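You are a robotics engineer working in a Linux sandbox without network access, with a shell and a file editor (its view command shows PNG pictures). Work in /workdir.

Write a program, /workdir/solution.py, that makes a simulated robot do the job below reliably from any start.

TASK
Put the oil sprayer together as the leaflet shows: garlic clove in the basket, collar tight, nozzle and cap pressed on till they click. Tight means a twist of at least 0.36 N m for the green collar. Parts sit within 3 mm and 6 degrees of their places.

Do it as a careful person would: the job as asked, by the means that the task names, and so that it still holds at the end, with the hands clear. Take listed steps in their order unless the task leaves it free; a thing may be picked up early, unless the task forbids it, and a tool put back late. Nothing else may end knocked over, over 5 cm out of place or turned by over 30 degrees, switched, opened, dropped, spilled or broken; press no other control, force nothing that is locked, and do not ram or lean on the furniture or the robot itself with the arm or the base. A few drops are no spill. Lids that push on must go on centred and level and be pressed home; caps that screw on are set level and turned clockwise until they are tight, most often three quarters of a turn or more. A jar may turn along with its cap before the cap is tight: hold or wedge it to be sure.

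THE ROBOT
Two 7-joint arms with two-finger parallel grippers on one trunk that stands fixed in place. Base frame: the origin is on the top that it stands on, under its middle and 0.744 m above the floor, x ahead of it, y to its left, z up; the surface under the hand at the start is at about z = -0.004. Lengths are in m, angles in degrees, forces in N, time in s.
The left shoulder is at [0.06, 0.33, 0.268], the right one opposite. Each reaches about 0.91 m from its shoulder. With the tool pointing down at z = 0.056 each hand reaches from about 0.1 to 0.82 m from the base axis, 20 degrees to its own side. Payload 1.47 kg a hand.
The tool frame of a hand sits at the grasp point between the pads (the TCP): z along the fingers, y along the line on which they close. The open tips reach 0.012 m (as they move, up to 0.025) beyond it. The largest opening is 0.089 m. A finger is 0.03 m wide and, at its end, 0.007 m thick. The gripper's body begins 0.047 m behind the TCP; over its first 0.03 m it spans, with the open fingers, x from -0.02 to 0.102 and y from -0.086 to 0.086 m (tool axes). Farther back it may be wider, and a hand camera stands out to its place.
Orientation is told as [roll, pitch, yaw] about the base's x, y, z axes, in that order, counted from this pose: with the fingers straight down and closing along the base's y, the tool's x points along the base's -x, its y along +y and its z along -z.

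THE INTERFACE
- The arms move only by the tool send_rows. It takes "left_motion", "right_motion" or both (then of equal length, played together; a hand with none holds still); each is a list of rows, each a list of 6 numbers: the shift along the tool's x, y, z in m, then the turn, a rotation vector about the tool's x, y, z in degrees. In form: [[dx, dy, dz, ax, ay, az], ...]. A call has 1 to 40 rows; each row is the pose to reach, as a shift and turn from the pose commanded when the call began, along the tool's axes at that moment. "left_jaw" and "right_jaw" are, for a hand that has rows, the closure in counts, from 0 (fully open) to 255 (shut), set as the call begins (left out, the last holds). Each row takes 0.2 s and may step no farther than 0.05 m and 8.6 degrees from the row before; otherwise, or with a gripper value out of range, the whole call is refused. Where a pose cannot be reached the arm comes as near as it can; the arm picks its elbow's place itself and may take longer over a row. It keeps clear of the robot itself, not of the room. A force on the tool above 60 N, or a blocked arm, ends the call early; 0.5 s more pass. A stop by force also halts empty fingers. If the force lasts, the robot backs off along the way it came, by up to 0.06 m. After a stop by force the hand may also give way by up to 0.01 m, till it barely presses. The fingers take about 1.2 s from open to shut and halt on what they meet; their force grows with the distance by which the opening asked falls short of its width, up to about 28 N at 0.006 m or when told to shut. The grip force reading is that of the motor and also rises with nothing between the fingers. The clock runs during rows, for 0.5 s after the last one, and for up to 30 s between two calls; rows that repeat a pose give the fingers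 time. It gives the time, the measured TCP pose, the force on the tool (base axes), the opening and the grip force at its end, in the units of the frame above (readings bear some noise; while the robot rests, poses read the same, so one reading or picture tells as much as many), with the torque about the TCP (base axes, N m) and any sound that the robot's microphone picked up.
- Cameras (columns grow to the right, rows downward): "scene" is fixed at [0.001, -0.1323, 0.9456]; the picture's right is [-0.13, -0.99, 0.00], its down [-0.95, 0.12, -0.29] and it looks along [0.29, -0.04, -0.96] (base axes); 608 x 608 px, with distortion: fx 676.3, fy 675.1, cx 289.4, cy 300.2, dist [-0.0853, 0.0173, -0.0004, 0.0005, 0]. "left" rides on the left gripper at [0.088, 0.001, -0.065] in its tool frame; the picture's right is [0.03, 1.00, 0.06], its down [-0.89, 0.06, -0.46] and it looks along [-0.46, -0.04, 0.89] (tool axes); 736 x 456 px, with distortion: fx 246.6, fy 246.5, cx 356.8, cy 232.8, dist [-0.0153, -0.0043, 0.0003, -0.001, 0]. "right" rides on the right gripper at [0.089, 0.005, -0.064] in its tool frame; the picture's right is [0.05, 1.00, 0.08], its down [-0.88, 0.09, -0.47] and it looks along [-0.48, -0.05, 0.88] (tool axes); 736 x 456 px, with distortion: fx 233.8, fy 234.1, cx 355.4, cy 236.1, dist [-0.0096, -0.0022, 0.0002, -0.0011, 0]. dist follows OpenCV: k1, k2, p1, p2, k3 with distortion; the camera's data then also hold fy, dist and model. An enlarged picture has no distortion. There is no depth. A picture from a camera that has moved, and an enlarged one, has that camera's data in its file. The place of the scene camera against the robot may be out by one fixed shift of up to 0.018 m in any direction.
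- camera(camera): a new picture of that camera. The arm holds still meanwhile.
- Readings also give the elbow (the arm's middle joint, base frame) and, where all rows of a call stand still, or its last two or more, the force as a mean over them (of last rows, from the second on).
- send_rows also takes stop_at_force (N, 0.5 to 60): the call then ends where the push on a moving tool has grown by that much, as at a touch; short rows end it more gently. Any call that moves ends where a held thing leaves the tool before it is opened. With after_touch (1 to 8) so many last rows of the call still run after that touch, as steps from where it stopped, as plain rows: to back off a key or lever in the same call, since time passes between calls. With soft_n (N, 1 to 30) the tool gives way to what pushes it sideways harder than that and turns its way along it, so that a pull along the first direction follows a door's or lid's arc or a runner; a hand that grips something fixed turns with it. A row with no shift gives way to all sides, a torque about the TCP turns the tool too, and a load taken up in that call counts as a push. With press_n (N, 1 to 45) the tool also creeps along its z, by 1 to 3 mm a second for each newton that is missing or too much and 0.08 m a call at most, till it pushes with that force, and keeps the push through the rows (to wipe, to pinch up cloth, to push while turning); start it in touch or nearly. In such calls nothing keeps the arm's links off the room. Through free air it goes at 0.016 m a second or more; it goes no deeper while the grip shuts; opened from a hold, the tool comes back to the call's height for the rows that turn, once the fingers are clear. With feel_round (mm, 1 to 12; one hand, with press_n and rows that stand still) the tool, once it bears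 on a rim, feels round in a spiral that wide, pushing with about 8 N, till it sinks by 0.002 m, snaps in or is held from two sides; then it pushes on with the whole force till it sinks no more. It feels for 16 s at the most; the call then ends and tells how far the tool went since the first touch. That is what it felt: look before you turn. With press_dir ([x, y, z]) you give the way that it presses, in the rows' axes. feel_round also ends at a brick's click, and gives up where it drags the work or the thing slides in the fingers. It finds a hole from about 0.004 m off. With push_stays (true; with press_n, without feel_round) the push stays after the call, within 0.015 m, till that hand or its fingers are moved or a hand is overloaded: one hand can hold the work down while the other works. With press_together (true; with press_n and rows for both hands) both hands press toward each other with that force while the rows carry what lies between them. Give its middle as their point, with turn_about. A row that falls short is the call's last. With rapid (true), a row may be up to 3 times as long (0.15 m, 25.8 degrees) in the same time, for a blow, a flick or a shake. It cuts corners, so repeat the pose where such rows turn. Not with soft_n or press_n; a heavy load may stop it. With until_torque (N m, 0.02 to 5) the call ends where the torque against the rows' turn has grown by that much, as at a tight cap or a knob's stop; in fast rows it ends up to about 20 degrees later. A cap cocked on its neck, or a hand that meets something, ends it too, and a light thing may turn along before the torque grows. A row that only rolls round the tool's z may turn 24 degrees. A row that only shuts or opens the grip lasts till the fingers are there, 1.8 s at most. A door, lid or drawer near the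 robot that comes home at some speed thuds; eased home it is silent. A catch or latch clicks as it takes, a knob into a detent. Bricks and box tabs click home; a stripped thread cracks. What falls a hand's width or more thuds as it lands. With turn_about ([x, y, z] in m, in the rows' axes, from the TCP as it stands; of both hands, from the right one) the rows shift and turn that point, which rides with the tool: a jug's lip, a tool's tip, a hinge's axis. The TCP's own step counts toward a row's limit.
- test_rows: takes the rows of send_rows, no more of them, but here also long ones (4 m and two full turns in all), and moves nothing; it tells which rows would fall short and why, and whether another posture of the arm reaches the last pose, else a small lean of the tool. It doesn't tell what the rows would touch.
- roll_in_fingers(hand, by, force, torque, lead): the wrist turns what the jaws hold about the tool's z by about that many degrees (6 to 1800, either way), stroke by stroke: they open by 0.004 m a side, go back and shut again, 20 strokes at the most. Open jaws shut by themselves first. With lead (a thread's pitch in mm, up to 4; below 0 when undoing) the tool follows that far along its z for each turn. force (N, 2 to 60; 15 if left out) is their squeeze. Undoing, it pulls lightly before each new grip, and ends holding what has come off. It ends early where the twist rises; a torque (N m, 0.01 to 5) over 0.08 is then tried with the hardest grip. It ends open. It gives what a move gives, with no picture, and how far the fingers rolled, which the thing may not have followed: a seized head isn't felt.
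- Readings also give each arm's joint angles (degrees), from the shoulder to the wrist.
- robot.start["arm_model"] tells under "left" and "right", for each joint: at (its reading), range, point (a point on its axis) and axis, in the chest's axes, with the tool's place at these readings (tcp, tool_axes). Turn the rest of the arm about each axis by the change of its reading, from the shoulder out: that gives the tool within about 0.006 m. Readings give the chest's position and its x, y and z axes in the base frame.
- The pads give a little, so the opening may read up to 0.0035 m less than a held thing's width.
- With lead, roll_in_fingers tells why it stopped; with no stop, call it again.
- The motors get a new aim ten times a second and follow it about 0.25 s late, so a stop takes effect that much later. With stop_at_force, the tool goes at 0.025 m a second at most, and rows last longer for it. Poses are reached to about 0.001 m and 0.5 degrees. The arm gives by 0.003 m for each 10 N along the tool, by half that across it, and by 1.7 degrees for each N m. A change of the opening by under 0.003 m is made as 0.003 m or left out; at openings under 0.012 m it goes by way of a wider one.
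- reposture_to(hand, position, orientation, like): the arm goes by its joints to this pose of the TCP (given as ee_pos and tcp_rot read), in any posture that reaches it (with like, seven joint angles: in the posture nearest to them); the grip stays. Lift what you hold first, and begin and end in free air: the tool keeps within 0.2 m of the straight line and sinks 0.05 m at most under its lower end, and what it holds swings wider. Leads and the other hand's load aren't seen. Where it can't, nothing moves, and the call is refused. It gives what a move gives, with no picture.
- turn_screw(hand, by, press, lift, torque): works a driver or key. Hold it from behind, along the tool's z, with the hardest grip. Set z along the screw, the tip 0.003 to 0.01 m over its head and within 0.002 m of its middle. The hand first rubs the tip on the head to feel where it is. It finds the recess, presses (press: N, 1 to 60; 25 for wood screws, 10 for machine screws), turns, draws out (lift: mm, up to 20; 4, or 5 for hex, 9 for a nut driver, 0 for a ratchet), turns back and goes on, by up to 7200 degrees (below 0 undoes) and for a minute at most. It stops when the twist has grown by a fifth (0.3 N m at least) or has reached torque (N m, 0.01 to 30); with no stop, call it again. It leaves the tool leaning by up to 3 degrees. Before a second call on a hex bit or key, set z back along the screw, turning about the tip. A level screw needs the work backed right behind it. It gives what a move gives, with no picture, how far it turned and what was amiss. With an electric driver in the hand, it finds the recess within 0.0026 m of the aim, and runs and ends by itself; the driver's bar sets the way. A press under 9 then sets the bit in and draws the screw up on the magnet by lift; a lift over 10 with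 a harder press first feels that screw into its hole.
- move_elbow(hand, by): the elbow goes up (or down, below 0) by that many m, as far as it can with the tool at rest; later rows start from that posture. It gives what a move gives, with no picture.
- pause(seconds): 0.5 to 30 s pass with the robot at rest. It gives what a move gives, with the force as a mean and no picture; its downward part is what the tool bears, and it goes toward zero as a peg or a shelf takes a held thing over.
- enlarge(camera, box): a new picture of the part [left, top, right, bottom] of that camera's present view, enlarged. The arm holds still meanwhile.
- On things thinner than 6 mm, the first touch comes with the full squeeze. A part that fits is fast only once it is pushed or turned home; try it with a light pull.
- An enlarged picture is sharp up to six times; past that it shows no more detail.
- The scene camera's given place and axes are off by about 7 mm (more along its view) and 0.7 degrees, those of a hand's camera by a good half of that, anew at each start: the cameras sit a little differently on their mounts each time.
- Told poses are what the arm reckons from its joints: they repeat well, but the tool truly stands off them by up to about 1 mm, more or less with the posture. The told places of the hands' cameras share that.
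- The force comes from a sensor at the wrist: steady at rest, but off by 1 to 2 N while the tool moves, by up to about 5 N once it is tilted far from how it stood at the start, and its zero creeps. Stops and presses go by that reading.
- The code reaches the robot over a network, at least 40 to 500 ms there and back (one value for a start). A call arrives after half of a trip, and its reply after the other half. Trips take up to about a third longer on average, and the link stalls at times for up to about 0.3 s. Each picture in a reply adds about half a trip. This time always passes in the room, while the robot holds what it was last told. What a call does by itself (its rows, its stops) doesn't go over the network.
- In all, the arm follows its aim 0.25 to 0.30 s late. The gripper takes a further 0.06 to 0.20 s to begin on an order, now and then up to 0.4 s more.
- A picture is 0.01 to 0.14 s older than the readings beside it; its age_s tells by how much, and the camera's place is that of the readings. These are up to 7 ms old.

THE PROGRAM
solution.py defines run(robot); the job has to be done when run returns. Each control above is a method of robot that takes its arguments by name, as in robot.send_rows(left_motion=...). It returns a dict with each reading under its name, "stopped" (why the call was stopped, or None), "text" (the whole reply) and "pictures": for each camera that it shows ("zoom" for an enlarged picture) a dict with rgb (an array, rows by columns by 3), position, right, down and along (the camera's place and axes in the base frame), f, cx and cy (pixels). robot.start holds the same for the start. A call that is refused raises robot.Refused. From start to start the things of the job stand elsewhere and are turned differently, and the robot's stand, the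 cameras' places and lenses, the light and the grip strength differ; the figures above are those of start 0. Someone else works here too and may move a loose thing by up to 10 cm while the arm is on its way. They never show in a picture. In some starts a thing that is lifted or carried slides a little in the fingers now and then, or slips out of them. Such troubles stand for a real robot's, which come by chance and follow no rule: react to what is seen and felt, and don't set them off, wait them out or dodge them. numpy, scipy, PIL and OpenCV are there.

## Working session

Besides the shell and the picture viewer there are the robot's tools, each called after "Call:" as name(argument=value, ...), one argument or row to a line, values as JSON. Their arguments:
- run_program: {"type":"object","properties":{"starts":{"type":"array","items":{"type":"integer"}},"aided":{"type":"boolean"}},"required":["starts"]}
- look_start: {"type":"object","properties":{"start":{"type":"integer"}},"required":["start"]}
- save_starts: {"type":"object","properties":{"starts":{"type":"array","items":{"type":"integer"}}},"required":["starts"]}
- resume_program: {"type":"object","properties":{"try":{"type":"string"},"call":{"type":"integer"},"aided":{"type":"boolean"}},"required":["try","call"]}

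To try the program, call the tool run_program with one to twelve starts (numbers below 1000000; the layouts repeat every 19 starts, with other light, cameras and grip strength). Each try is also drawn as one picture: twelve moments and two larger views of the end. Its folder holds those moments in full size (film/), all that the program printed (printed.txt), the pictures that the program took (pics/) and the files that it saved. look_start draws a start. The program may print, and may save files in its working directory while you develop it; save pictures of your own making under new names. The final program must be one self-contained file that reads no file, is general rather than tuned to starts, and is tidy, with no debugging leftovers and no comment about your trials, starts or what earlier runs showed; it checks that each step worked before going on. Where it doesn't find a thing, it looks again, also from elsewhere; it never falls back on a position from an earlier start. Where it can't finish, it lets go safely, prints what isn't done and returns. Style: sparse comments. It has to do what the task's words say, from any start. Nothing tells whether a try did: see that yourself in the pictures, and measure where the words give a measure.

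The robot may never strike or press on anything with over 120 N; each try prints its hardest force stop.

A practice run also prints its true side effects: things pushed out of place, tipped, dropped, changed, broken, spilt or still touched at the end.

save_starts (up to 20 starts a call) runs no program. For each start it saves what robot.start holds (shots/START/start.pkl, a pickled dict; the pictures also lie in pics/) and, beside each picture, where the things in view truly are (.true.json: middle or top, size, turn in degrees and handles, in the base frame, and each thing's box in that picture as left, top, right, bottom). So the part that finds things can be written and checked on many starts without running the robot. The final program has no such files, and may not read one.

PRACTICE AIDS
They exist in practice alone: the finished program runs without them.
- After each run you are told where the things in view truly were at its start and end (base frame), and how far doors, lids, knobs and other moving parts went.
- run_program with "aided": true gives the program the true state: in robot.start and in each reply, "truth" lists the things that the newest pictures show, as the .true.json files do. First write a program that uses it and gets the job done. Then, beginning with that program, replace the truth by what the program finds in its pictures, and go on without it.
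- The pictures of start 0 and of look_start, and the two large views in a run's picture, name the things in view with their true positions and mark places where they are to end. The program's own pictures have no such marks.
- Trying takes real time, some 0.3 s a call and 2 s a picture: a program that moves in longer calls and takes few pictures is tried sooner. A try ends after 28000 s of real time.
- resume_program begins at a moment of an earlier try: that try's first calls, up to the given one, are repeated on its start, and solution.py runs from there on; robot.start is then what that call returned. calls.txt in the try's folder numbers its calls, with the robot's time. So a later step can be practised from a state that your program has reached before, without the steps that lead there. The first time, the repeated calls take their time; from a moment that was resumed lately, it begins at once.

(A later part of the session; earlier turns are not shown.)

```bash
cd /workdir && cat src/f_job.py
```

```text
from e_plan import *

# Poses of the hand (x, y, heading, pitch) from which the table is searched.
SURVEY = [(0.30, -0.62, -90, 0), (0.35, -0.46, -90, 25), (0.28, -0.36, -90, 0), (0.40, -0.46, 0, 0),
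          (0.30, -0.56, 90, 25), (0.37, -0.33, 90, 0), (0.28, -0.30, 90, 25), (0.33, -0.02, 90, 0),
          (0.27, 0.08, 90, 25), (0.38, 0.10, 0, 0), (0.24, -0.16, 0, 0), (0.39, -0.14, 0, 0), (0.35, -0.10, -90, 25)]
SURVEY_SHIFTS = [(0, 0, 0.30), (-0.02, 0.035, 0.29), (0.0, -0.04, 0.33)]
# Sideways corrections in mm, ahead and to the left of the camera's side, for a part that does not go in.
NUDGES = [(0, 0), (0, 0), (1.3, 0), (-1.3, 0), (0, 1.3), (0, -1.3), (2.4, 0), (-2.4, 0)]
# Postures that take the left arm from its rest to a level hand, high above the table and close to the trunk.
LEVELLING = np.array([[44, -53, -35, 126, -28, 100, -164], [10, -6, 23, 118, 38, 90, -140],
                      [-78, 7, 107, 145, 106, 99, 10], [-66, 86, 109, 150, 145, -8, 144]], float)
TOUCH = 4
CLICK_FORCE = 52
TWIST = 0.46
LEAST_TWIST = 0.38
TRIES = 6


class Job:
    def __init__(self, robot):
        self.link = Link(robot)
        self.right, self.left = Arm(self.link, "right"), Arm(self.link, "left")
        self.eye, self.scene = Eye(self.right), Scene()
        self.shifts = cycle(SURVEY_SHIFTS)
        self.held = None  # the part in the right hand, in the tool's frame
        self.hold = None  # the left hand's hold on the bottle
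        self.offered = None  # the part that was last let go over the bottle
        self.failed_grips = []

    def survey(self):
        arm, views, shift = self.right, [], np.array(next(self.shifts))
        arm.straighten()
        for x, y, heading, pitch in SURVEY:
            arm.glide(shift + [x, y, 0], heading, pitch, FULL_GAP)
            views.append(self.eye.overview())
        self.eye.mount, features = calibrate(views)
        self.scene.survey(views, features)

    def confirm(self, name, views, rise=0.0005, growth=0.003):
        """Checks in the pictures that the part is still in its place, and notes that place more exactly."""
        scene = self.scene
        part = scene.parts[name]
        play = freedoms([0.003, 0.003, rise], [0, 0, 20], growth)
        seen, score = scene.locate([part], grid(0.012, 0.001), views, play, scene.others(name), part.middle)
        self.note("confirm", seen, score)
        if score < (0.2 if name == "clove" else 0.3):
            raise Failed(f"the {name} is no longer where it was")
        scene.update(seen)
        return seen

    def look_round(self, part):
        """Close pictures of the part from several sides."""
        arm, cloud, views = self.right, self.scene.cloud(), []
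        for side in bearing(part.middle - arm.base) + np.array([-110, 0, 110]):
            options = [Option(-0.1 * np.linalg.norm(off), np.r_[part.middle[:2], TRAVEL_Z] + 0.05 * toward(side) + off,
                              side, 0, FULL_GAP) for off in grid(0.15, 0.03)]
            options = [option for option in options if arm.radius(option.position) > 0.2]
            for _, best in islice(ranked(arm, options, cloud), 1):
                arm.travel(best.position, side, 0, 0.03)
                views.append(self.eye.look(part.middle, 0.09 + 1.2 * part.height))
        return views

    def examine(self, name):
        """Makes sure where and how a part lies that has been disturbed."""
        scene, best = self.scene, (0, None)
        for guess in scene.guesses[name][:3]:
            best = max(best, scene.any_pose(guess, self.look_round(guess)), key=first)
            self.note("examine", best[1], best[0])
            if best[0] > 0.42:
                break
        if best[0] < 0.28:
            raise Failed(f"the {name} was not found")
        del scene.guesses[name]
        scene.update(best[1])

    def note(self, *args):
        pass

    def load(self):
        return self.held.moved(self.right.position, self.right.axes, np.zeros(3))

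    def take(self, part):
        self.held = part.moved(-self.right.position, self.right.axes.T, self.right.position)

    def hand_at(self, sole, axes):
        """Where the hand must be for the held part to stand on that point."""
        return sole - self.held.moved(0, axes, np.zeros(3)).sole

    def look_at_load(self):
        """Sees how the part sits in the fingers, and gives the tool axes that would hold it upright."""
        part, axes = self.load(), self.right.axes
        if part.name != "clove":
            view = self.eye.look(part.foot + 0.7 * part.height * part.axis, max(0.07, 0.9 * part.height))
            seen, score = self.scene.locate_held(part, view)
            self.note("held", seen, score, part)
            if score > 0.25:
                part = seen
                self.take(part)
            if part.tilt < 25 and np.radians(part.tilt) * max(part.height, 2 * part.radius) > 0.0012:
                axes = Rotation.align_vectors([UP], [part.axis])[0].as_matrix() @ axes
        return axes

    def approach(self, part):
        """Chooses a grip and brings the open hand high above it."""
        arm, scene = self.right, self.scene
        options = [grip._replace(merit=grip.merit - 0.015 * sum(alike(grip, failed) for failed in self.failed_grips))
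                   for grip in grips(part, scene.table)]
        for clearance, grip in islice(ranked(arm, options, scene.cloud(scene.group(part.name))), 8):
            above = np.r_[grip.position[:2], max(TRAVEL_Z, grip.position[2] + 0.1)]
            arm.travel(above, grip.heading, grip.pitch, grip.gap)
            if arm.reaches((grip.position, attitude(grip.heading, grip.pitch))):
                self.note("grip", clearance, grip)
                return grip
        raise Failed(f"the {part.name} is out of reach")

    def pick(self, name):
        arm, scene = self.right, self.scene
        part = scene.parts[name]
        grip = self.approach(part)

        def aim():
            seen = scene.parts[name]
            yaw = wrap(bearing(seen.axis) - bearing(part.axis)) * (abs(part.axis[2]) < 0.9)
            position = seen.middle + turn("z", yaw) @ (grip.position - part.middle)
            return np.r_[position[:2], grip.position[2]], attitude(grip.heading + yaw, grip.pitch)

        views = [self.eye.look(part.middle, 0.22)]
        self.confirm(name, views)
        position, axes = aim()
        above = np.r_[position[:2], part.highest + 0.02 + hand_depth(axes, grip.gap)]
        self.failed_grips.append(grip)
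        arm.go(above, axes, stop_at_force=8)
        point = scene.parts[name].middle + 0.2 * (part.highest - part.lowest) * UP
        views.append(self.eye.look(point, max(0.07, (0.9 if standing(part) else 1.2) * part.height)))
        seen = self.confirm(name, views if name == "clove" else views[1:], growth=0.003 if name == "clove" else 0.01)
        position, axes = aim()
        if np.linalg.norm(arm.row(np.r_[position[:2], arm.position[2]], axes) / np.repeat([0.002, 4], 3)) > 1:
            arm.go(np.r_[position[:2], above[2]], axes)
        if name in FALLEN:
            scene.guesses[name] = [seen]
        arm.move(position, axes, stop_at_force=TOUCH)
        if arm.position[2] > position[2] + 0.003:
            raise Failed(f"the fingers met something beside the {name}")
        arm.jaws(0)
        if arm.gap < 0.005 or ((grip.direct or grip.swing) and abs(arm.gap + 0.0005 + OPENING - grip.gap) > 0.004):
            raise Failed(f"the fingers missed the {name}")
        arm.held_gap, across = arm.gap, arm.axes[:, 1]
        self.take(seen.moved(across * (across @ (arm.position - seen.middle))))
        self.offered = None
        return self.failed_grips.pop()

    def carry(self, soles, lift, swing=0):
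        """Takes the held part to lift above the handiest of the points, no higher than it must, and tells which."""
        arm, scene = self.right, self.scene
        heading0, pitch = angles_of(arm.axes) + np.array([0, swing])
        cloud = scene.cloud(scene.group(self.held.name))
        beside, options = cloud if len(soles) > 1 else scene.cloud(scene.stack + [self.held.name]), []
        for (rank, sole), by in product(enumerate(soles), range(-180, 180, 10)):
            hanging = self.held.moved(0, attitude(heading0 + by, pitch), np.zeros(3))
            position, merit = sole - hanging.sole + 0.004 * UP, -0.0003 * rank - 0.00002 * abs(by)
            if len(soles) > 1:
                merit += handiness(arm, hanging.moved(position), cloud)
            options.append(Option(merit, position, heading0 + by, pitch, arm.gap + OPENING))
        clearance, goal = next(ranked(arm, options, beside), (0, None))
        if goal is None:
            raise Failed(f"the {self.held.name} cannot be brought to its place")
        self.note("carry", clearance, goal)
        tree, skin = cKDTree(cloud), self.held.skin(0.006)
        lowest = goal.position[2] + lift - 0.004

        def clear(at, axes):
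            points = at + skin @ axes.T
            return min(tree.query(points)[0].min(), hand_clearance(cloud, at, axes, arm.gap),
                       points[:, 2].min() - scene.table, at[2] - hand_depth(axes, arm.gap) - scene.table) > 0.014

        height = max(lowest, arm.position[2] + 0.02)
        while height < 0.32 and not all(clear(*pose) for pose in arm.way(
                np.r_[arm.position[:2], height], np.r_[goal.position[:2], height], goal.heading, pitch)):
            height += 0.015
        arm.rise(height)
        arm.glide(np.r_[goal.position[:2], height], goal.heading, pitch)
        if height > lowest + 0.002:
            arm.go(np.r_[goal.position[:2], lowest], stop_at_force=8)
        return min(soles, key=lambda sole: np.linalg.norm(sole - self.load().sole))

    def lower(self, sole, axes, above):
        """Lines the held part up above the point and lowers it until it touches; tells how high it stopped."""
        arm = self.right
        arm.go(self.hand_at(sole + above * UP, axes), axes, step=0.015)
        for _ in range(3):
            miss = (sole - self.load().sole) * [1, 1, 0]
            if np.linalg.norm(miss) > 0.0005:
                arm.shift(0.6 * miss)
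        arm.tare()
        arm.shift((sole[2] - 0.003 - self.load().sole[2]) * UP, step=0.005, stop_at_force=TOUCH)
        return self.load().sole[2] - sole[2]

    def release(self):
        arm, part, width = self.right, self.load(), self.right.gap
        self.held = None
        arm.jaws(width + 0.002)
        arm.jaws(width + OPENING)
        arm.rise(max(arm.position[2] + 0.05, part.highest + 0.02 + hand_depth(arm.axes, arm.gap)))
        return part

    def set_down(self, spots=(), swing=0):
        """Stands the held part on the table, elsewhere if it meets something at the spots."""
        scene, name = self.scene, self.held.name
        for allowed in (0.003, 0.006, 1):
            if not len(spots):
                spots = side_spots(scene, self.right, self.load())
            sole = self.carry([np.r_[spot, scene.table] for spot in spots], 0.025, swing)
            if self.lower(sole, self.look_at_load(), 0.015) < allowed + 0.005 * (self.load().tilt > 25):
                break
            scene.felt = np.vstack([scene.felt, sole + grid(self.held.radius, 0.01) + 0.004 * UP])
            spots, swing = (), 0
        part = self.release()
        scene.update(part)
        if name in FALLEN:
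            scene.guesses[name] = [part]

    def clicked(self):
        return "snap" in str(self.link.heard)

    def bear(self, start, rise):
        """Moves up or down under load, keeping over the start; the arm bends outward as it pushes."""
        arm = self.right
        aside = 0.5 * (start - arm.position) + 0.00015 * arm.force + 0.22 * rise * toward(bearing(start - arm.base))
        return arm.shift(np.r_[aside[:2], rise])

    def push(self, force, must_yield=False):
        """Pushes down till the click or up to the force, eases off, and tells whether the part gave way."""
        arm, start, stuck = self.right, self.right.position, False
        for _ in range(16):
            sunk = start[2] - arm.position[2]
            stuck = must_yield and arm.force[2] > 11 and sunk < 0.0007
            if stuck or self.clicked() or arm.force[2] > force - 2 or sunk > 0.0085:
                break
            if self.bear(start, -min(0.0045, 0.0006 * (force - arm.force[2]))):
                break
        self.note("push", arm.force, arm.position - start)
        for _ in range(10):
            if -2 < arm.force[2] < (1.5 if self.held and not self.clicked() else 5):
                break
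            self.bear(start, 0.00055 * arm.force[2])
        return not stuck

    def insert(self):
        """Sets the held part onto the bottle."""
        arm, scene, name = self.right, self.scene, self.held.name
        onto = STEPS[name].onto
        self.carry([seat(scene, name)], entry(scene) - seat(scene, name)[2] + 0.025)
        self.offered, over, axes = name, arm.position, arm.axes
        ahead = turn("z", angles_of(axes)[0])
        self.link.heard.clear()
        for nudge in NUDGES:
            arm.rise(over[2])
            arm.go(over - 0.03 * ahead[:, 0], step=0.015)
            self.confirm(onto, [self.eye.look(scene.parts[onto].top - 0.015 * UP, 0.1)], rise=0.001)
            sole = seat(scene, name) + ahead[:, :2] @ nudge * 0.001
            high = self.lower(sole, self.look_at_load(), entry(scene) - sole[2] + 0.006)
            if not self.sits(high):
                arm.shift(-(high + 0.003) * UP, step=0.005, stop_at_force=TOUCH)
                high = self.load().sole[2] - sole[2]
            self.note("lowered", self.load(), high, nudge)
            if self.sits(high) and (name != "nozzle" or self.push(CLICK_FORCE, high > 0.007)):
                return self.release()
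        raise Failed(f"the {name} does not go in")

    def sits(self, high):
        """Whether the held part is far enough in to be let go; the fingertips may reach the rim before it."""
        arm, name = self.right, self.held.name
        tips = arm.position[2] - hand_depth(arm.axes, arm.gap) - entry(self.scene)
        return high < 0.001 * STEPS[name].slack or (name in ("basket", "clove", "seal") and tips < 0.003)

    def inspect(self, name):
        """Looks whether the part is on the bottle, and notes how it sits there."""
        if name == "clove":
            return self.clove_inside()
        arm, scene = self.right, self.scene
        part = Part(name, scene.scale, seat(scene, name))
        if np.linalg.norm(arm.position - part.top) > 0.09:
            self.hover(part.top + 0.06 * UP, FULL_GAP / 2)
        view = self.eye.look(part.top - 0.015 * UP, 0.1)
        poses = [part.moved(rise * UP) for rise in (0, -0.002, 0.002, 0.004, 0.006, 0.009)]
        poses += [Part(name, scene.scale, part.foot + 0.004 * UP, leaning(10, side)) for side in range(0, 360, 60)
                  if name != "basket"]
        others = [scene.parts[below] for below in scene.stack if below != name]
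        play = freedoms([0.002, 0.002, 0.003], [3, 3, 0])
        seen, score = scene.locate(poses, grid(0.005, 0.001), [view], play, others, part.top)
        self.note("inspect", seen, score, part)
        if score >= 0.3:
            scene.parts[name] = seen
            scene.guesses.pop(name, None)
        return score >= 0.3

    def hover(self, point, gap, offset=np.zeros(3)):
        """Brings the TCP, or what lies at the offset from it, to a point above the bottle."""
        arm, now = self.right, angles_of(self.right.axes)[0]
        options = [Option(-0.00003 * abs(by), point - attitude(now + by) @ offset, now + by, 0, gap)
                   for by in range(-180, 180, 10)]
        cloud = self.scene.cloud(self.scene.stack + [self.offered])
        best = next(ranked(arm, options, cloud), (0, options[18]))[1]
        arm.travel(np.r_[best.position[:2], max(point[2], TRAVEL_Z)], best.heading, 0, gap)
        arm.go(best.position, stop_at_force=8)

    def press(self, name):
        """Presses on the part's top with the fingertips."""
        arm, part = self.right, self.scene.parts[name]
        gap = 0.026 if name in ("basket", "seal", "collar") else 0
        self.hover(part.top + (tip_reach(gap) + 0.014) * UP, gap)
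        arm.tare()
        arm.shift(-0.022 * UP, step=0.003, stop_at_force=TOUCH)
        self.push(CLICK_FORCE if name in CLICKING else 7)
        arm.go(arm.position + 0.02 * UP)
        arm.go(arm.position + 0.02 * UP, step=0.005, gap=0.05)

    def clove_inside(self):
        """Looks down the basket: its smooth floor shows sharp edges only where the clove lies."""
        basket = self.scene.parts["basket"]
        self.hover(basket.top + 0.07 * UP, FULL_GAP / 2, self.eye.place * [1, 1, 0])
        view = self.eye.look(basket.top, 0.07)
        basket = self.confirm("basket", [view])
        floor = view.flatten(tone(view.rgb).mean(2), basket.foot + [-0.016, -0.016, 0.002], 0.0005, (65, 65))
        inside = np.hypot(*np.mgrid[-32:33, -32:33]) < 21
        sharpness = np.percentile(ndimage.gaussian_gradient_magnitude(floor, 1)[inside], 97)
        self.note("bore", float(sharpness), np.percentile(floor[inside], [3, 50, 97]))
        return sharpness > 0.16

    def find(self, name):
        if name in self.scene.guesses:
            self.examine(name)
        if name not in self.scene.parts:
            raise Failed(f"the {name} was not found")
        return self.scene.parts[name]

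    def fetch(self, name):
        """Takes the part from above; one that has fallen over or lies awkwardly is put right first."""
        for _ in range(5):
            self.find(name)
            grip = self.pick(name)
            if grip.direct:
                return
            self.set_down(swing=grip.swing)
        raise Failed(f"the {name} does not stand up")

    def at_site(self):
        bottle, site = self.find("bottle"), self.scene.site
        return site is not None and bottle.tilt < 2.5 and np.linalg.norm(bottle.foot[:2] - site) < 0.012

    def place_bottle(self):
        for name in STEPS:
            self.find(name)
        self.scene.site, movers = work_site(self.scene, self.right, self.left)
        self.note("site", self.scene.site, movers)
        for name in movers:
            self.fetch(name)
            self.set_down()
        if not self.at_site():
            self.fetch("bottle")
            self.set_down([self.scene.site])
        if not self.at_site():
            raise Failed("the bottle does not stand in its place")

    def put_on(self, name):
        self.fetch(name)
        self.insert()

    def install(self, name):
        scene = self.scene

        def attempt(action):
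            action(name)
            if not self.inspect(name):
                raise Failed(f"the {name} is not on the bottle")

        if self.offered != name or not self.inspect(name):
            if name not in CLICKING and not self.at_site():
                self.place_bottle()
            attempt(self.put_on)
        if name == "clove":
            return scene.add(Part(name, scene.scale, scene.parts["basket"].foot + 0.002 * UP))
        for remedy in (self.press, self.press if name == "nozzle" else self.put_on, self.press):
            if not seated(scene, name) or (name in CLICKING and not self.clicked()):
                attempt(self.press if self.clicked() else remedy)
        if not (seated(scene, name) or self.clicked()):
            raise Failed(f"the {name} does not sit in its place")
        seen = scene.parts[name]
        scene.add(Part(name, seen.scale, seen.top - seen.height * UP))

    def stand_back(self):
        self.right.travel(self.right.base + [0.26, -0.2, 0.3], -90)

    def hold_bottle(self):
        left, bottle = self.left, self.scene.parts["bottle"]
        hold = best_hold(left, bottle, self.scene.cloud(self.scene.stack))
        if hold.position is None:
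            raise Failed("the left hand cannot reach the bottle")
        self.note("hold", hold)
        self.stand_back()
        left.pass_through(LEVELLING)
        self.hold = hold
        left.go(np.r_[hold.position[:2], 0.22], attitude(hold.heading, LEVEL), gap=hold.gap)
        left.go(hold.position, attitude(hold.heading, LEVEL), stop_at_force=8)
        left.jaws(0)
        if abs(left.gap - 2 * bottle.radius) > 0.005:
            raise Failed("the left hand missed the bottle")

    def rest_left(self):
        left = self.left
        if self.hold:
            self.stand_back()
            left.jaws(self.hold.gap)
            left.rise(0.22)
            left.go(*left.chain.forward(LEVELLING[-1])[:2])
            self.hold = None
        left.pass_through(LEVELLING[::-1])

    def twist(self, angle, rate, **options):
        """Sets the jaws, then rolls the tool clockwise by the angle; tells whether the torque stopped it."""
        count = int(np.ceil(abs(angle) / rate))
        stopped = self.right.send([[0, 0, 0, 0, 0, angle * i / count] for i in range(count + 1)], **options)
        if stopped and "torque" not in stopped:
            raise Failed("the hand met something while it turned the collar")
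        return bool(stopped)

    def tighten(self):
        arm, scene = self.right, self.scene
        self.hold_bottle()
        collar = scene.parts["collar"]
        start = min(self.hold.heading + STROKE / 2, bearing(collar.foot - arm.base) + 140)
        end = max(self.hold.heading - STROKE / 2, bearing(collar.foot - arm.base) - 145)
        width, axes = grip_width(collar), attitude(start)
        reach = (0.006 + tip_reach(width)) * UP
        arm.travel(np.r_[collar.foot[:2], TRAVEL_Z], start, 0, width + OPENING)
        arm.go(collar.foot + reach + 0.05 * UP)
        grip = self.confirm("collar", [self.eye.look(collar.top - 0.015 * UP, 0.1)], rise=0.002).foot + reach
        arm.go(grip, axes, stop_at_force=8)
        turned, tight = 0, False
        while not tight and turned < 2100:
            torque = TWIST if turned < 1650 else LEAST_TWIST
            arm.jaws(0)
            if abs(arm.gap - width) > 0.004:
                raise Failed("the fingers missed the collar")
            stopped = self.twist(start - end, 12, press_n=5, until_torque=torque)
            stroke = wrap(start - angles_of(arm.axes)[0])
            turned += stroke
            self.twist(-max(stroke, 1), 22, gap=width + OPENING)
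            arm.go(grip - UP * min(0.007, LEAD * turned / 360), axes)
            if stopped:
                tight = self.twist(24, 1.5, gap=0, until_torque=torque)
                self.twist(-max(wrap(start - angles_of(arm.axes)[0]), 1), 22, gap=width + OPENING)
            self.note("stroke", turned, stopped, tight)
        arm.go(arm.position + 0.05 * UP)
        scene.tight = True
        tight = tight and self.inspect("collar") and seated(scene, "collar")
        self.rest_left()
        if not tight:
            raise Failed("the collar is not tight")

    def withdraw(self):
        """Puts down what is held and takes both hands clear."""
        arm = self.right
        if arm.held_gap:
            with suppress(Failed):
                self.set_down()
        if arm.held_gap:
            arm.shift((self.scene.table - self.load().lowest) * UP, step=0.005, stop_at_force=TOUCH)
        self.held = None
        if arm.shut:
            arm.jaws(arm.gap + OPENING)
        arm.rise(0.3)
        self.rest_left()

    def persist(self, step, *args):
        """Does the step; after a mishap, clears the hands, looks at everything anew and tries again."""
        for attempt in range(TRIES):
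            try:
                if attempt or self.scene.table is None:
                    self.withdraw()
                    self.survey()
                return step(*args)
            except Failed as failure:
                print(f"Trouble: {failure}.")
        raise Failed("out of tries")

    def plan(self):
        for name in list(STEPS)[1:]:
            yield f"{name} fitted", self.install, name
            if name == "collar":
                yield "collar tight", self.tighten


def run(robot, job_class=Job):
    cv2.setNumThreads(1)
    job = job_class(robot)
    steps = list(job.plan())
    try:
        while steps:
            job.persist(*steps[0][1:])
            steps.pop(0)
    except Failed:
        print("Not done:", ", ".join(step[0] for step in steps))
    try:
        job.withdraw()
        job.stand_back()
    except Failed as failure:
        print(f"The hands are not clear: {failure}.")
```

```bash
cd /workdir && cat src/e_plan.py; cat dev/lg.sh dev/nt.sh dev/sum.sh; for s in 114 54 63 99; do echo == $s; tail -n 9 runs/035_start$s/log.txt | cut -c1-260; done
```

```text
from d_scene import *

# In mm: width and fingertip height of the grip on the standing part, width and height of the grip on the fallen
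# part, the part that it goes onto, the height of its foot when it sits there, and how far short it may be let go.
Step = namedtuple("Step", "width tips side_width side_height onto seat slack")
STEPS = {
    "bottle": Step(42, 104, 58, 62, None, 0, 0),
    "basket": Step(40.2, 99, 33, 62, "bottle", 14, 9),
    "clove": Step(16.3, 2, 16.3, 12, "basket", 119, 2),
    "seal": Step(41, 2, 41, 7.3, "basket", 115, 3.5),
    "pump": Step(15, 44.5, 39, 41, "seal", 86, 4),
    "collar": Step(52, 8, 52, 14, "pump", 115.5, 4),
    "nozzle": Step(16, 4, 16, 10, "pump", 147.4, 12),
    "cap": Step(42, 14, 42, 22, "collar", 133, 4.5),
}
CLICKING = ("nozzle", "cap")
TIGHT_SEAT = 108
LEAD = 0.0025
STROKE = 110
# A pose of the hand. Pitching it by swing raises a fallen part; a direct grip serves to fit the part at once.
Option = namedtuple("Option", "merit position heading pitch gap swing direct", defaults=[0, False])
Hold = namedtuple("Hold", "merit clearance position heading gap")
OPENING = 0.012
LEVEL = 89.5
LEVEL_POSTURE = [4, 53, 47, 134, 131, 59, 143]


def seat(scene, name):
    """Where the part's foot belongs, reckoned from the part that it goes onto."""
    def height(which):
        return 0.001 * scene.scale * (TIGHT_SEAT if which == "collar" and scene.tight else STEPS[which].seat)

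    below = scene.parts[STEPS[name].onto]
    reckoned = below.top[2] - Part(below.name, scene.scale).height - height(below.name)
    return np.r_[below.top[:2], (scene.table + reckoned) / 2 + height(name)]


def seated(scene, name):
    part = scene.parts[name]
    return part.foot[2] < seat(scene, name)[2] + 0.003 and part.tilt < 4.5


def entry(scene):
    return max(scene.parts[name].highest for name in scene.stack)


def standing(part):
    return part.name == "clove" or part.tilt < 12


def grip_width(part):
    step = STEPS[part.name]
    return (step.width if standing(part) else step.side_width) * 0.001 * part.scale


def top_grips(part):
    """Ways to take a standing part, or the clove, from above."""
    tips, width = STEPS[part.name].tips * 0.001 * part.scale, grip_width(part)
    floor = tips - 0.001 if part.name == "pump" else 0.0015
    middle, headings = part.foot + tips * part.axis, range(-180, 180, 10)
    if part.name == "clove":
        middle, headings = part.middle, wrap(bearing(part.axis) + np.array([0, 180]))
    for pitch in (0, -10, 10, -17, 17, -24, 24, -31, 31):
        height = part.lowest + max(tips, floor + 0.015 * np.sin(np.radians(abs(pitch))))
        for heading in headings:
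            position = np.r_[middle[:2], height] - tip_reach(width) * attitude(heading, pitch)[:, 2]
            yield Option(-0.0004 * abs(pitch), position, heading, pitch, width + OPENING, direct=True)


def raising_grips(part, table):
    """Ways to take a fallen part so that pitching the hand brings it upright, or from its head onto its side."""
    width, height = grip_width(part), STEPS[part.name].side_height * 0.001 * part.scale
    contact = part.foot + height * part.axis
    swing = part.tilt if part.tilt < 105 else 96 if part.name == "seal" else part.tilt - 90
    after = Part(part.name, part.scale, axis=leaning(part.tilt - swing, 0))
    for pitch in (pitch for pitch in range(-35, 1, 5) if pitch + swing < 76):
        now, later, ways = attitude(0, pitch), attitude(0, pitch + swing), []
        for across, depth in product((-0.011, -0.006, 0, 0.006, 0.011), (0.001, 0.0025, 0.004, 0.007, 0.01)):
            offset = np.array([across, 0, tip_reach(width) - depth])
            drop = hand_depth(later, width) + later[2] @ offset - height * after.axis[2] + after.lowest
            if contact[2] - now[2] @ offset - hand_depth(now, width) > table + 0.0005 and drop < 0.012:
                ways.append((0.6 * depth - 0.2 * abs(across) - max(drop, 0) - 0.0001 * (pitch + swing), offset))
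        for merit, offset in sorted(ways, key=first)[-1:]:
            for heading in range(0, 360, 20) if part.tilt > 168 else [bearing(part.axis)]:
                yield Option(merit, contact - attitude(heading, pitch) @ offset, heading, pitch, width + OPENING, swing)


def loose_grips(part, table):
    """Ways to take a lying part just well enough to lay it elsewhere."""
    skin, height = part.skin(0.002), STEPS[part.name].side_height * 0.001 * part.scale
    for along in (0, -0.024, 0.024) if part.height > 0.05 else (0,):
        contact = part.foot + (height + along) * part.axis
        for skew, pitch in product((0, 20, -20, 45, -45, 90), (0, -17, 17, -31, 31)):
            for heading in bearing(part.axis) + skew + np.array([0, 180]):
                axes = attitude(heading, pitch)
                x, y, _ = ((skin - contact) @ axes).T
                low, high = np.percentile(y[np.abs(x) < 0.016], [0, 100])
                position = contact + axes @ [0, (low + high) / 2, 0.006 - tip_reach(high - low)]
                position[2] = max(position[2], table + 0.001 + hand_depth(axes, high - low))
                if high - low + OPENING < FULL_GAP:
                    merit = -0.018 - 0.006 * bool(skew) - 0.1 * abs(along) - 0.0001 * (abs(skew) % 90 + 2 * abs(pitch))
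                    yield Option(merit, position, heading, pitch, high - low + OPENING)


def grips(part, table):
    yield from top_grips(part) if standing(part) else raising_grips(part, table)
    if part.tilt > 12:
        yield from loose_grips(part, table)


def alike(a, b):
    return np.linalg.norm(a.position - b.position) < 0.015 and abs(wrap(a.heading - b.heading)) < 25


def ranked(arm, options, cloud):
    """The options that suit the arm, each with the hand's clearance, best first."""
    tree, scored = cKDTree(cloud[:, :2]), []
    for option in options:
        near = cloud[tree.query_ball_point(option.position[:2], 0.14 + 0.002 * abs(option.pitch))]
        clearance = hand_clearance(near, option.position, attitude(option.heading, option.pitch), option.gap)
        twist = abs(arm.wrist_angle(option.position, option.heading))
        score = min(clearance, 0.014) - 0.03 * (clearance <= 0) + option.merit - 0.00002 * twist
        scored.append((score, clearance, option))
    for _, clearance, option in sorted(scored, key=first, reverse=True):
        if arm.suits(option.position, option.heading, option.pitch):
            yield clearance, option


def grip_clearance(arm, part, cloud):
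    return next(ranked(arm, top_grips(part), cloud), [-1])[0]


def handiness(arm, part, cloud):
    """How well a part that is laid down so can be taken again."""
    if not 25 < part.tilt < 155:
        return 0
    lean = bearing(part.axis)
    clearance = hand_clearance(cloud, part.middle + 0.02 * UP, attitude(lean, -25), 2 * part.radius + OPENING)
    return min(clearance, 0.012) - 0.02 * (abs(arm.wrist_angle(part.middle, lean)) > 100)


def best_hold(arm, bottle, cloud):
    """The best way for the left hand to reach in level and hold the bottle's body."""
    holds, gap = [Hold(-1, -1, None, None, None)], 2 * bottle.radius + 0.018
    for heading in range(-115, -60, 5):
        axes = attitude(heading, LEVEL)
        position = bottle.foot + 0.085 * bottle.scale * UP - 0.01 * axes[:, 2]
        q, margin = arm.chain.solve(position, axes, LEVEL_POSTURE, 6)
        elbow, wrist = arm.chain.forward(q)[2][3:5]
        if margin > 5 and q[4] > 0 and elbow[2] > 0.27 and arm.radius(wrist) > 0.25:
            clearance = min(hand_clearance(cloud, position, axes, gap),
                            hand_clearance(cloud, bottle.top + 0.015 * UP, attitude(heading + STROKE / 2), 0.066))
            merit = min(clearance, 0.015) + 0.0003 * min(margin, 20) + 0.03 * min(elbow[2], 0.35)
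            holds.append(Hold(merit - 0.02 * (clearance <= 0), clearance, position, heading, gap))
    return max(holds, key=first)


def crossing_height(arm, part, spot, cloud, table):
    """How high the part's underside must be on its way to the spot."""
    way = np.array([part.middle] + [at for at, _ in arm.route(part.middle, np.r_[spot, part.middle[2]], 0.01)])
    under = cKDTree(way[:, :2]).query(cloud[:, :2])[0] < part.radius + 0.008
    return cloud[under, 2].max(initial=table) + 0.02


def free_spots(arm, cloud, near):
    """Spots in easy reach with the room round each, the roomiest and nearest first."""
    spots = np.mgrid[0.18:0.43:0.02, -0.66:-0.03:0.02].reshape(2, -1).T
    spots = spots[np.abs(np.linalg.norm(spots - arm.base[:2], axis=1) - 0.315) < 0.085]
    room = cKDTree(cloud[:, :2]).query(spots)[0]
    order = np.argsort(0.05 * np.linalg.norm(spots - near[:2], axis=1) - np.minimum(room, 0.09))
    return spots[order], room[order]


def side_spots(scene, arm, part):
    """Free spots for the part, away from the bottle's site and from where the left hand reaches in."""
    cloud = scene.cloud(scene.group(part.name))
    if scene.site is not None:
        cloud = np.vstack([cloud, np.r_[scene.site, 0] + np.linspace([0, -0.03, 0], [0, 0.16, 0], 20)])
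    return free_spots(arm, cloud, part.middle)[0][:12]


def work_site(scene, right, left):
    """Where the bottle can be held and filled, and the parts that have to make way for it."""
    names, bottle = list(STEPS), scene.parts["bottle"]
    loose = [scene.parts[name] for name in names if name not in scene.stack]

    def within(spot, gap):
        return [part.name for part in loose
                if np.linalg.norm(part.middle[:2] - spot) < bottle.radius + part.radius + gap]

    def rate(spot, movers):
        there = scene.resting("bottle", spot, UP)
        hold = best_hold(left, there, scene.cloud(names[:6] + movers))
        if hold.position is not None and hold.clearance < 0.005:
            hold = best_hold(left, there, scene.cloud(names))
            movers = movers + [name for name in CLICKING if name not in movers and hand_clearance(
                scene.parts[name].skin(0.005), hold.position, attitude(hold.heading, LEVEL), hold.gap) < 0.005]
        for name in within(spot, 0.13) if hold.clearance > 0 else ():
            part, cloud = scene.parts[name], scene.cloud(names[:names.index(name) + 1] + movers)
            beside = grip_clearance(right, part, np.vstack([cloud, there.skin(0.005)]))
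            if name not in movers and beside < 0.003 and beside < grip_clearance(right, part, cloud):
                movers = movers + [name]
        return len(movers) + (max(0.012 - hold.clearance, 0) / 0.005) ** 2 + 9 * (hold.clearance <= 0), movers

    cloud, choices = scene.cloud(scene.stack), []
    tree = cKDTree(cloud[:, :2])
    if bottle.tilt < 2.5 and right.radius(bottle.foot) > 0.195:
        choices.append((-1, bottle.foot[:2], []))
    for spot, room in zip(*free_spots(right, scene.cloud(names), bottle.foot)):
        if room > bottle.radius + 0.008 and -0.42 < spot[1] < -0.11:
            movers, lift = within(spot, 0.008), crossing_height(right, bottle, spot, cloud, scene.table)
            effort = 0.2 * lift + 0.05 * np.linalg.norm(spot - bottle.foot[:2]) - min(tree.query(spot)[0], 0.07)
            choices.append((len(movers) + effort - bool(movers) * room, spot, movers))
    best = (np.inf, [], bottle.foot[:2])
    for _, spot, movers in sorted(choices, key=first):
        if len(movers) + 0.5 < best[0]:
            best = min(best, (*rate(spot, movers), spot), key=first)
    return best[2], best[1]
#!/bin/bash
# lg.sh run from to
awk -v a=$2 -v b=$3 '{n=($1=="#")?$2:$1} n+0>=a && n+0<=b' /workdir/runs/$1/log.txt | grep -vE "^[0-9]+ \([0-9.]+\) (enla|test)" | sed -E "s/ T\[[^]]*\]//; ${5:-s/ q\[[^]]*\]//}; s/ \([0-9.]+\) send [0-9.]+//" | cut -c1-${4:-200}
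#!/bin/bash
# nt.sh run from to
awk -v a=${2:-0} -v b=${3:-9999} '$1+0>=a && $1+0<=b' /workdir/runs/$1/notes.txt | sed -E 's/ k[01]\.[0-9]+//g; s/ [0-9]+s / /' | cut -c1-${4:-170}
#!/bin/bash
# sum.sh 030
for d in /workdir/runs/$1_*; do echo "== ${d##*start}: $(grep -E "TROUBLE|END|Error" $d/notes.txt | sed -E 's/ [0-9]+s TROUBLE the/:/; s/\[[^]]*\] t[0-9]+//g' | cut -c1-120 | tr '\n' '|')"; done
== 114
# 36 confirm seal k0.977 tilt 0.0 (0) err[0.7 0.4 1.4] 0.6691
37 (0.7) send 90.2 r [262.8 -309.4 54.9] [0.1 -31.0 -179.8] F[0.0 0.5 0.5] T[-0.06 -0.03 0.04] g52.8 q[12 -5 -8 155 1 61 3]   seal 250 -310 1 y-92.0 t0
38 (1.0) send 92.2 r [262.6 -309.6 27.0] [0.1 -31.1 179.7] F[0.0 0.4 0.5] T[-0.04 -0.03 0.04] g52.8 q[11 1 -8 156 3 55 2]   seal 250 -310 1 y-92.0 t0
39 (1.8) send 94.3 r [266.2 -309.7 29.5] [0.1 -30.9 179.7] F[2.4 0.8 6.8] T[-0.06 -0.07 0.03] g13.2 q[11 1 -8 155 2 55 2]   seal 244 -310 6 y-89.0 t18
# 39 TROUBLE the fingers missed the seal
40 (1.9) send 96.3 r [265.8 -309.8 29.5] [0.1 -30.9 179.7] F[0.1 0.6 0.6] T[-0.07 -0.03 0.04] g25.2 q[11 1 -8 155 2 55 2]   seal 238 -310 1 y-88.0 t0
41 (1.6) send 99.3 r [263.5 -309.1 297.7] [0.1 -30.9 179.8] F[0.0 0.6 0.5] T[-0.08 -0.03 0.05] g25.2 q[10 -27 -6 130 1 107 6]   seal 238 -310 1 y-88.0 t0
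42 (0.6) send 100.5 r [263.6 -309.3 299.7] [0.1 -30.9 179.8] F[-0.1 0.5 0.5] T[-0.06 -0.05 0.03] g25.2 q[10 -27 -6 130 1 108 6]   seal 238 -310 1 y-88.0 t0
43 (2.2) send 104.2 r [319.7 -530.9 299.7] [0.0 -0.1 90.0] F[0.1 0.2 0.0] T[-0.03 0.02 0.00] g25.2 q[-22 -30 -13 132 -6 77 59]   seal 238 -310 1 y-88.0 t0
== 54
# 34 confirm seal k1.002 tilt 0.0 (0) err[0.6 0.3 -0.0] 0.6808
35 (1.1) send 84.0 r [334.9 -335.0 28.9] [-0.2 -31.2 149.8] F[-0.3 0.0 -0.3] T[0.00 0.02 -0.01] g54.0 q[-0 10 -8 143 15 58 10]   seal 323 -328 5 y-111.0 t0
36 (1.5) send 86.0 r [335.7 -335.3 30.7] [-0.1 -31.0 149.8] F[0.1 -0.4 2.6] T[0.00 -0.02 -0.01] g38.0 q[-0 10 -8 143 14 58 10]   seal 323 -328 5 y-114.0 t2
# 36 carry 0.025 [221.5 -541.8 30.9] h50 p75 g50 s0
37 (1.4) send 87.6 r [334.8 -334.8 63.8] [-0.1 -30.9 149.7] F[-0.5 0.0 -0.8] T[0.03 0.00 -0.03] g17.6 q[-0 4 -9 143 13 63 12] row 3: the held thing left the tool  seal 319 -326 5 y-122.0 t0
# 37 TROUBLE the part slipped out of the fingers
38 (1.0) send 89.1 r [334.9 -334.9 63.7] [-0.1 -30.9 149.7] F[-0.3 0.0 -0.7] T[0.03 0.01 -0.02] g30.0 q[-0 4 -9 143 13 63 12]   seal 319 -326 5 y-122.0 t0
39 (1.2) send 91.5 r [334.1 -335.5 300.7] [-0.2 -30.9 149.8] F[-0.3 0.0 -0.3] T[0.01 0.00 -0.01] g30.0 q[-1 -16 -8 121 9 104 21]   seal 319 -326 5 y-122.0 t0
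40 (1.3) send 94.2 r [320.0 -529.6 299.6] [0.1 -0.1 90.1] F[-0.2 -0.2 -0.2] T[0.03 -0.01 -0.01] g30.0 q[-24 -30 -11 133 -6 77 58]   seal 319 -326 5 y-122.0 t0
== 63
37 (1.0) enla  seal 242 0 -3 y-109.0 t0
# 37 confirm seal k0.972 tilt 0.0 (0) err[-0.5 0.4 0.1] 0.6717
38 (1.1) send 97.0 r [248.9 9.6 21.7] [-0.2 -31.0 -129.8] F[0.1 -0.2 0.1] T[0.05 0.02 -0.05] g52.1 q[30 32 31 116 -11 68 18]   seal 242 0 -3 y-109.0 t0
39 (2.3) send 99.4 r [250.5 10.5 24.3] [0.0 -31.2 -129.9] F[0.3 -0.3 1.4] T[0.04 0.00 -0.03] g0.0 q[30 32 31 115 -11 69 18] row 1: the held thing left the tool  seal 235 -4 5 y-109.0 t31
# 39 TROUBLE the fingers missed the seal
40 (1.7) send 100.8 r [250.6 10.7 24.2] [0.0 -31.2 -129.9] F[0.0 -0.2 0.6] T[0.07 -0.02 -0.04] g12.2 q[30 32 30 115 -11 69 18]   seal 233 -5 5 y-108.0 t29
41 (2.3) send 103.8 r [249.6 10.3 299.9] [0.1 -30.9 -130.0] F[0.0 -0.3 0.4] T[0.07 -0.02 -0.05] g12.2 q[26 11 35 94 0 108 13]   seal 230 -10 -3 y-111.0 t0
42 (2.4) send 108.5 r [315.7 -502.5 300.8] [-0.2 -1.7 97.2] F[-0.3 -0.4 0.2] T[0.05 -0.03 -0.01] g12.2 q[-28 -33 -6 134 -2 79 51]   seal 230 -10 -3 y-111.0 t0
43 (1.0) send 109.7 r [319.9 -530.2 299.9] [0.2 -0.2 90.1] F[-0.1 -0.4 0.3] T[0.07 0.00 -0.01] g12.2 q[-30 -30 -6 132 -3 77 55]   seal 230 -10 -3 y-111.0 t0
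== 99
37 (1.3) send 89.9 r [330.6 -405.4 29.5] [-0.2 -31.3 110.1] F[0.3 0.9 -0.1] T[-0.10 0.04 0.05] g54.0 q[-10 8 -19 147 28 54 18]   seal 325 -394 5 y177.0 t0
38 (1.9) send 92.0 r [330.6 -405.5 29.8] [-0.3 -31.3 110.1] F[0.3 0.5 0.9] T[-0.11 0.05 0.06] g40.4 q[-10 7 -19 147 28 54 18]   seal 326 -394 5 y177.0 t1
# 38 carry 0.025 [290.8 -465.3 30.9] h70 p75 g52 s0
39 (2.8) send 94.6 r [330.7 -405.5 111.8] [-0.3 -31.3 110.1] F[0.3 0.8 -0.3] T[-0.09 0.01 0.05] g40.4 q[-11 -7 -20 145 19 67 29]   seal 327 -394 87 y177.0 t1
40 (2.7) send 96.9 r [313.9 -430.9 111.6] [0.0 -17.6 170.9] F[0.2 1.1 0.5] T[-0.15 0.01 0.05] g16.8 q[-5 -14 -14 150 -7 61 -5] row 9: the held thing left the tool  seal 328 -403 11 y-146.0 t15
# 40 TROUBLE the part slipped out of the fingers
41 (0.9) send 98.5 r [313.6 -430.8 111.4] [0.0 -17.6 170.8] F[0.1 0.9 0.5] T[-0.13 -0.01 0.05] g28.8 q[-5 -14 -14 150 -7 61 -5]   seal 326 -406 5 y-150.0 t0
42 (1.2) send 100.8 r [313.1 -429.8 300.3] [0.0 -17.6 170.8] F[-0.1 0.7 0.2] T[-0.11 -0.03 0.03] g28.8 q[-5 -26 -11 128 -6 96 -5]   seal 326 -406 5 y-150.0 t0
43 (2.0) send 104.0 r [321.2 -530.9 300.2] [0.0 0.0 90.2] F[0.4 0.6 0.1] T[-0.08 0.06 0.01] g28.8 q[-27 -30 -8 132 -4 77 56]   seal 326 -406 5 y-150.0 t0
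```

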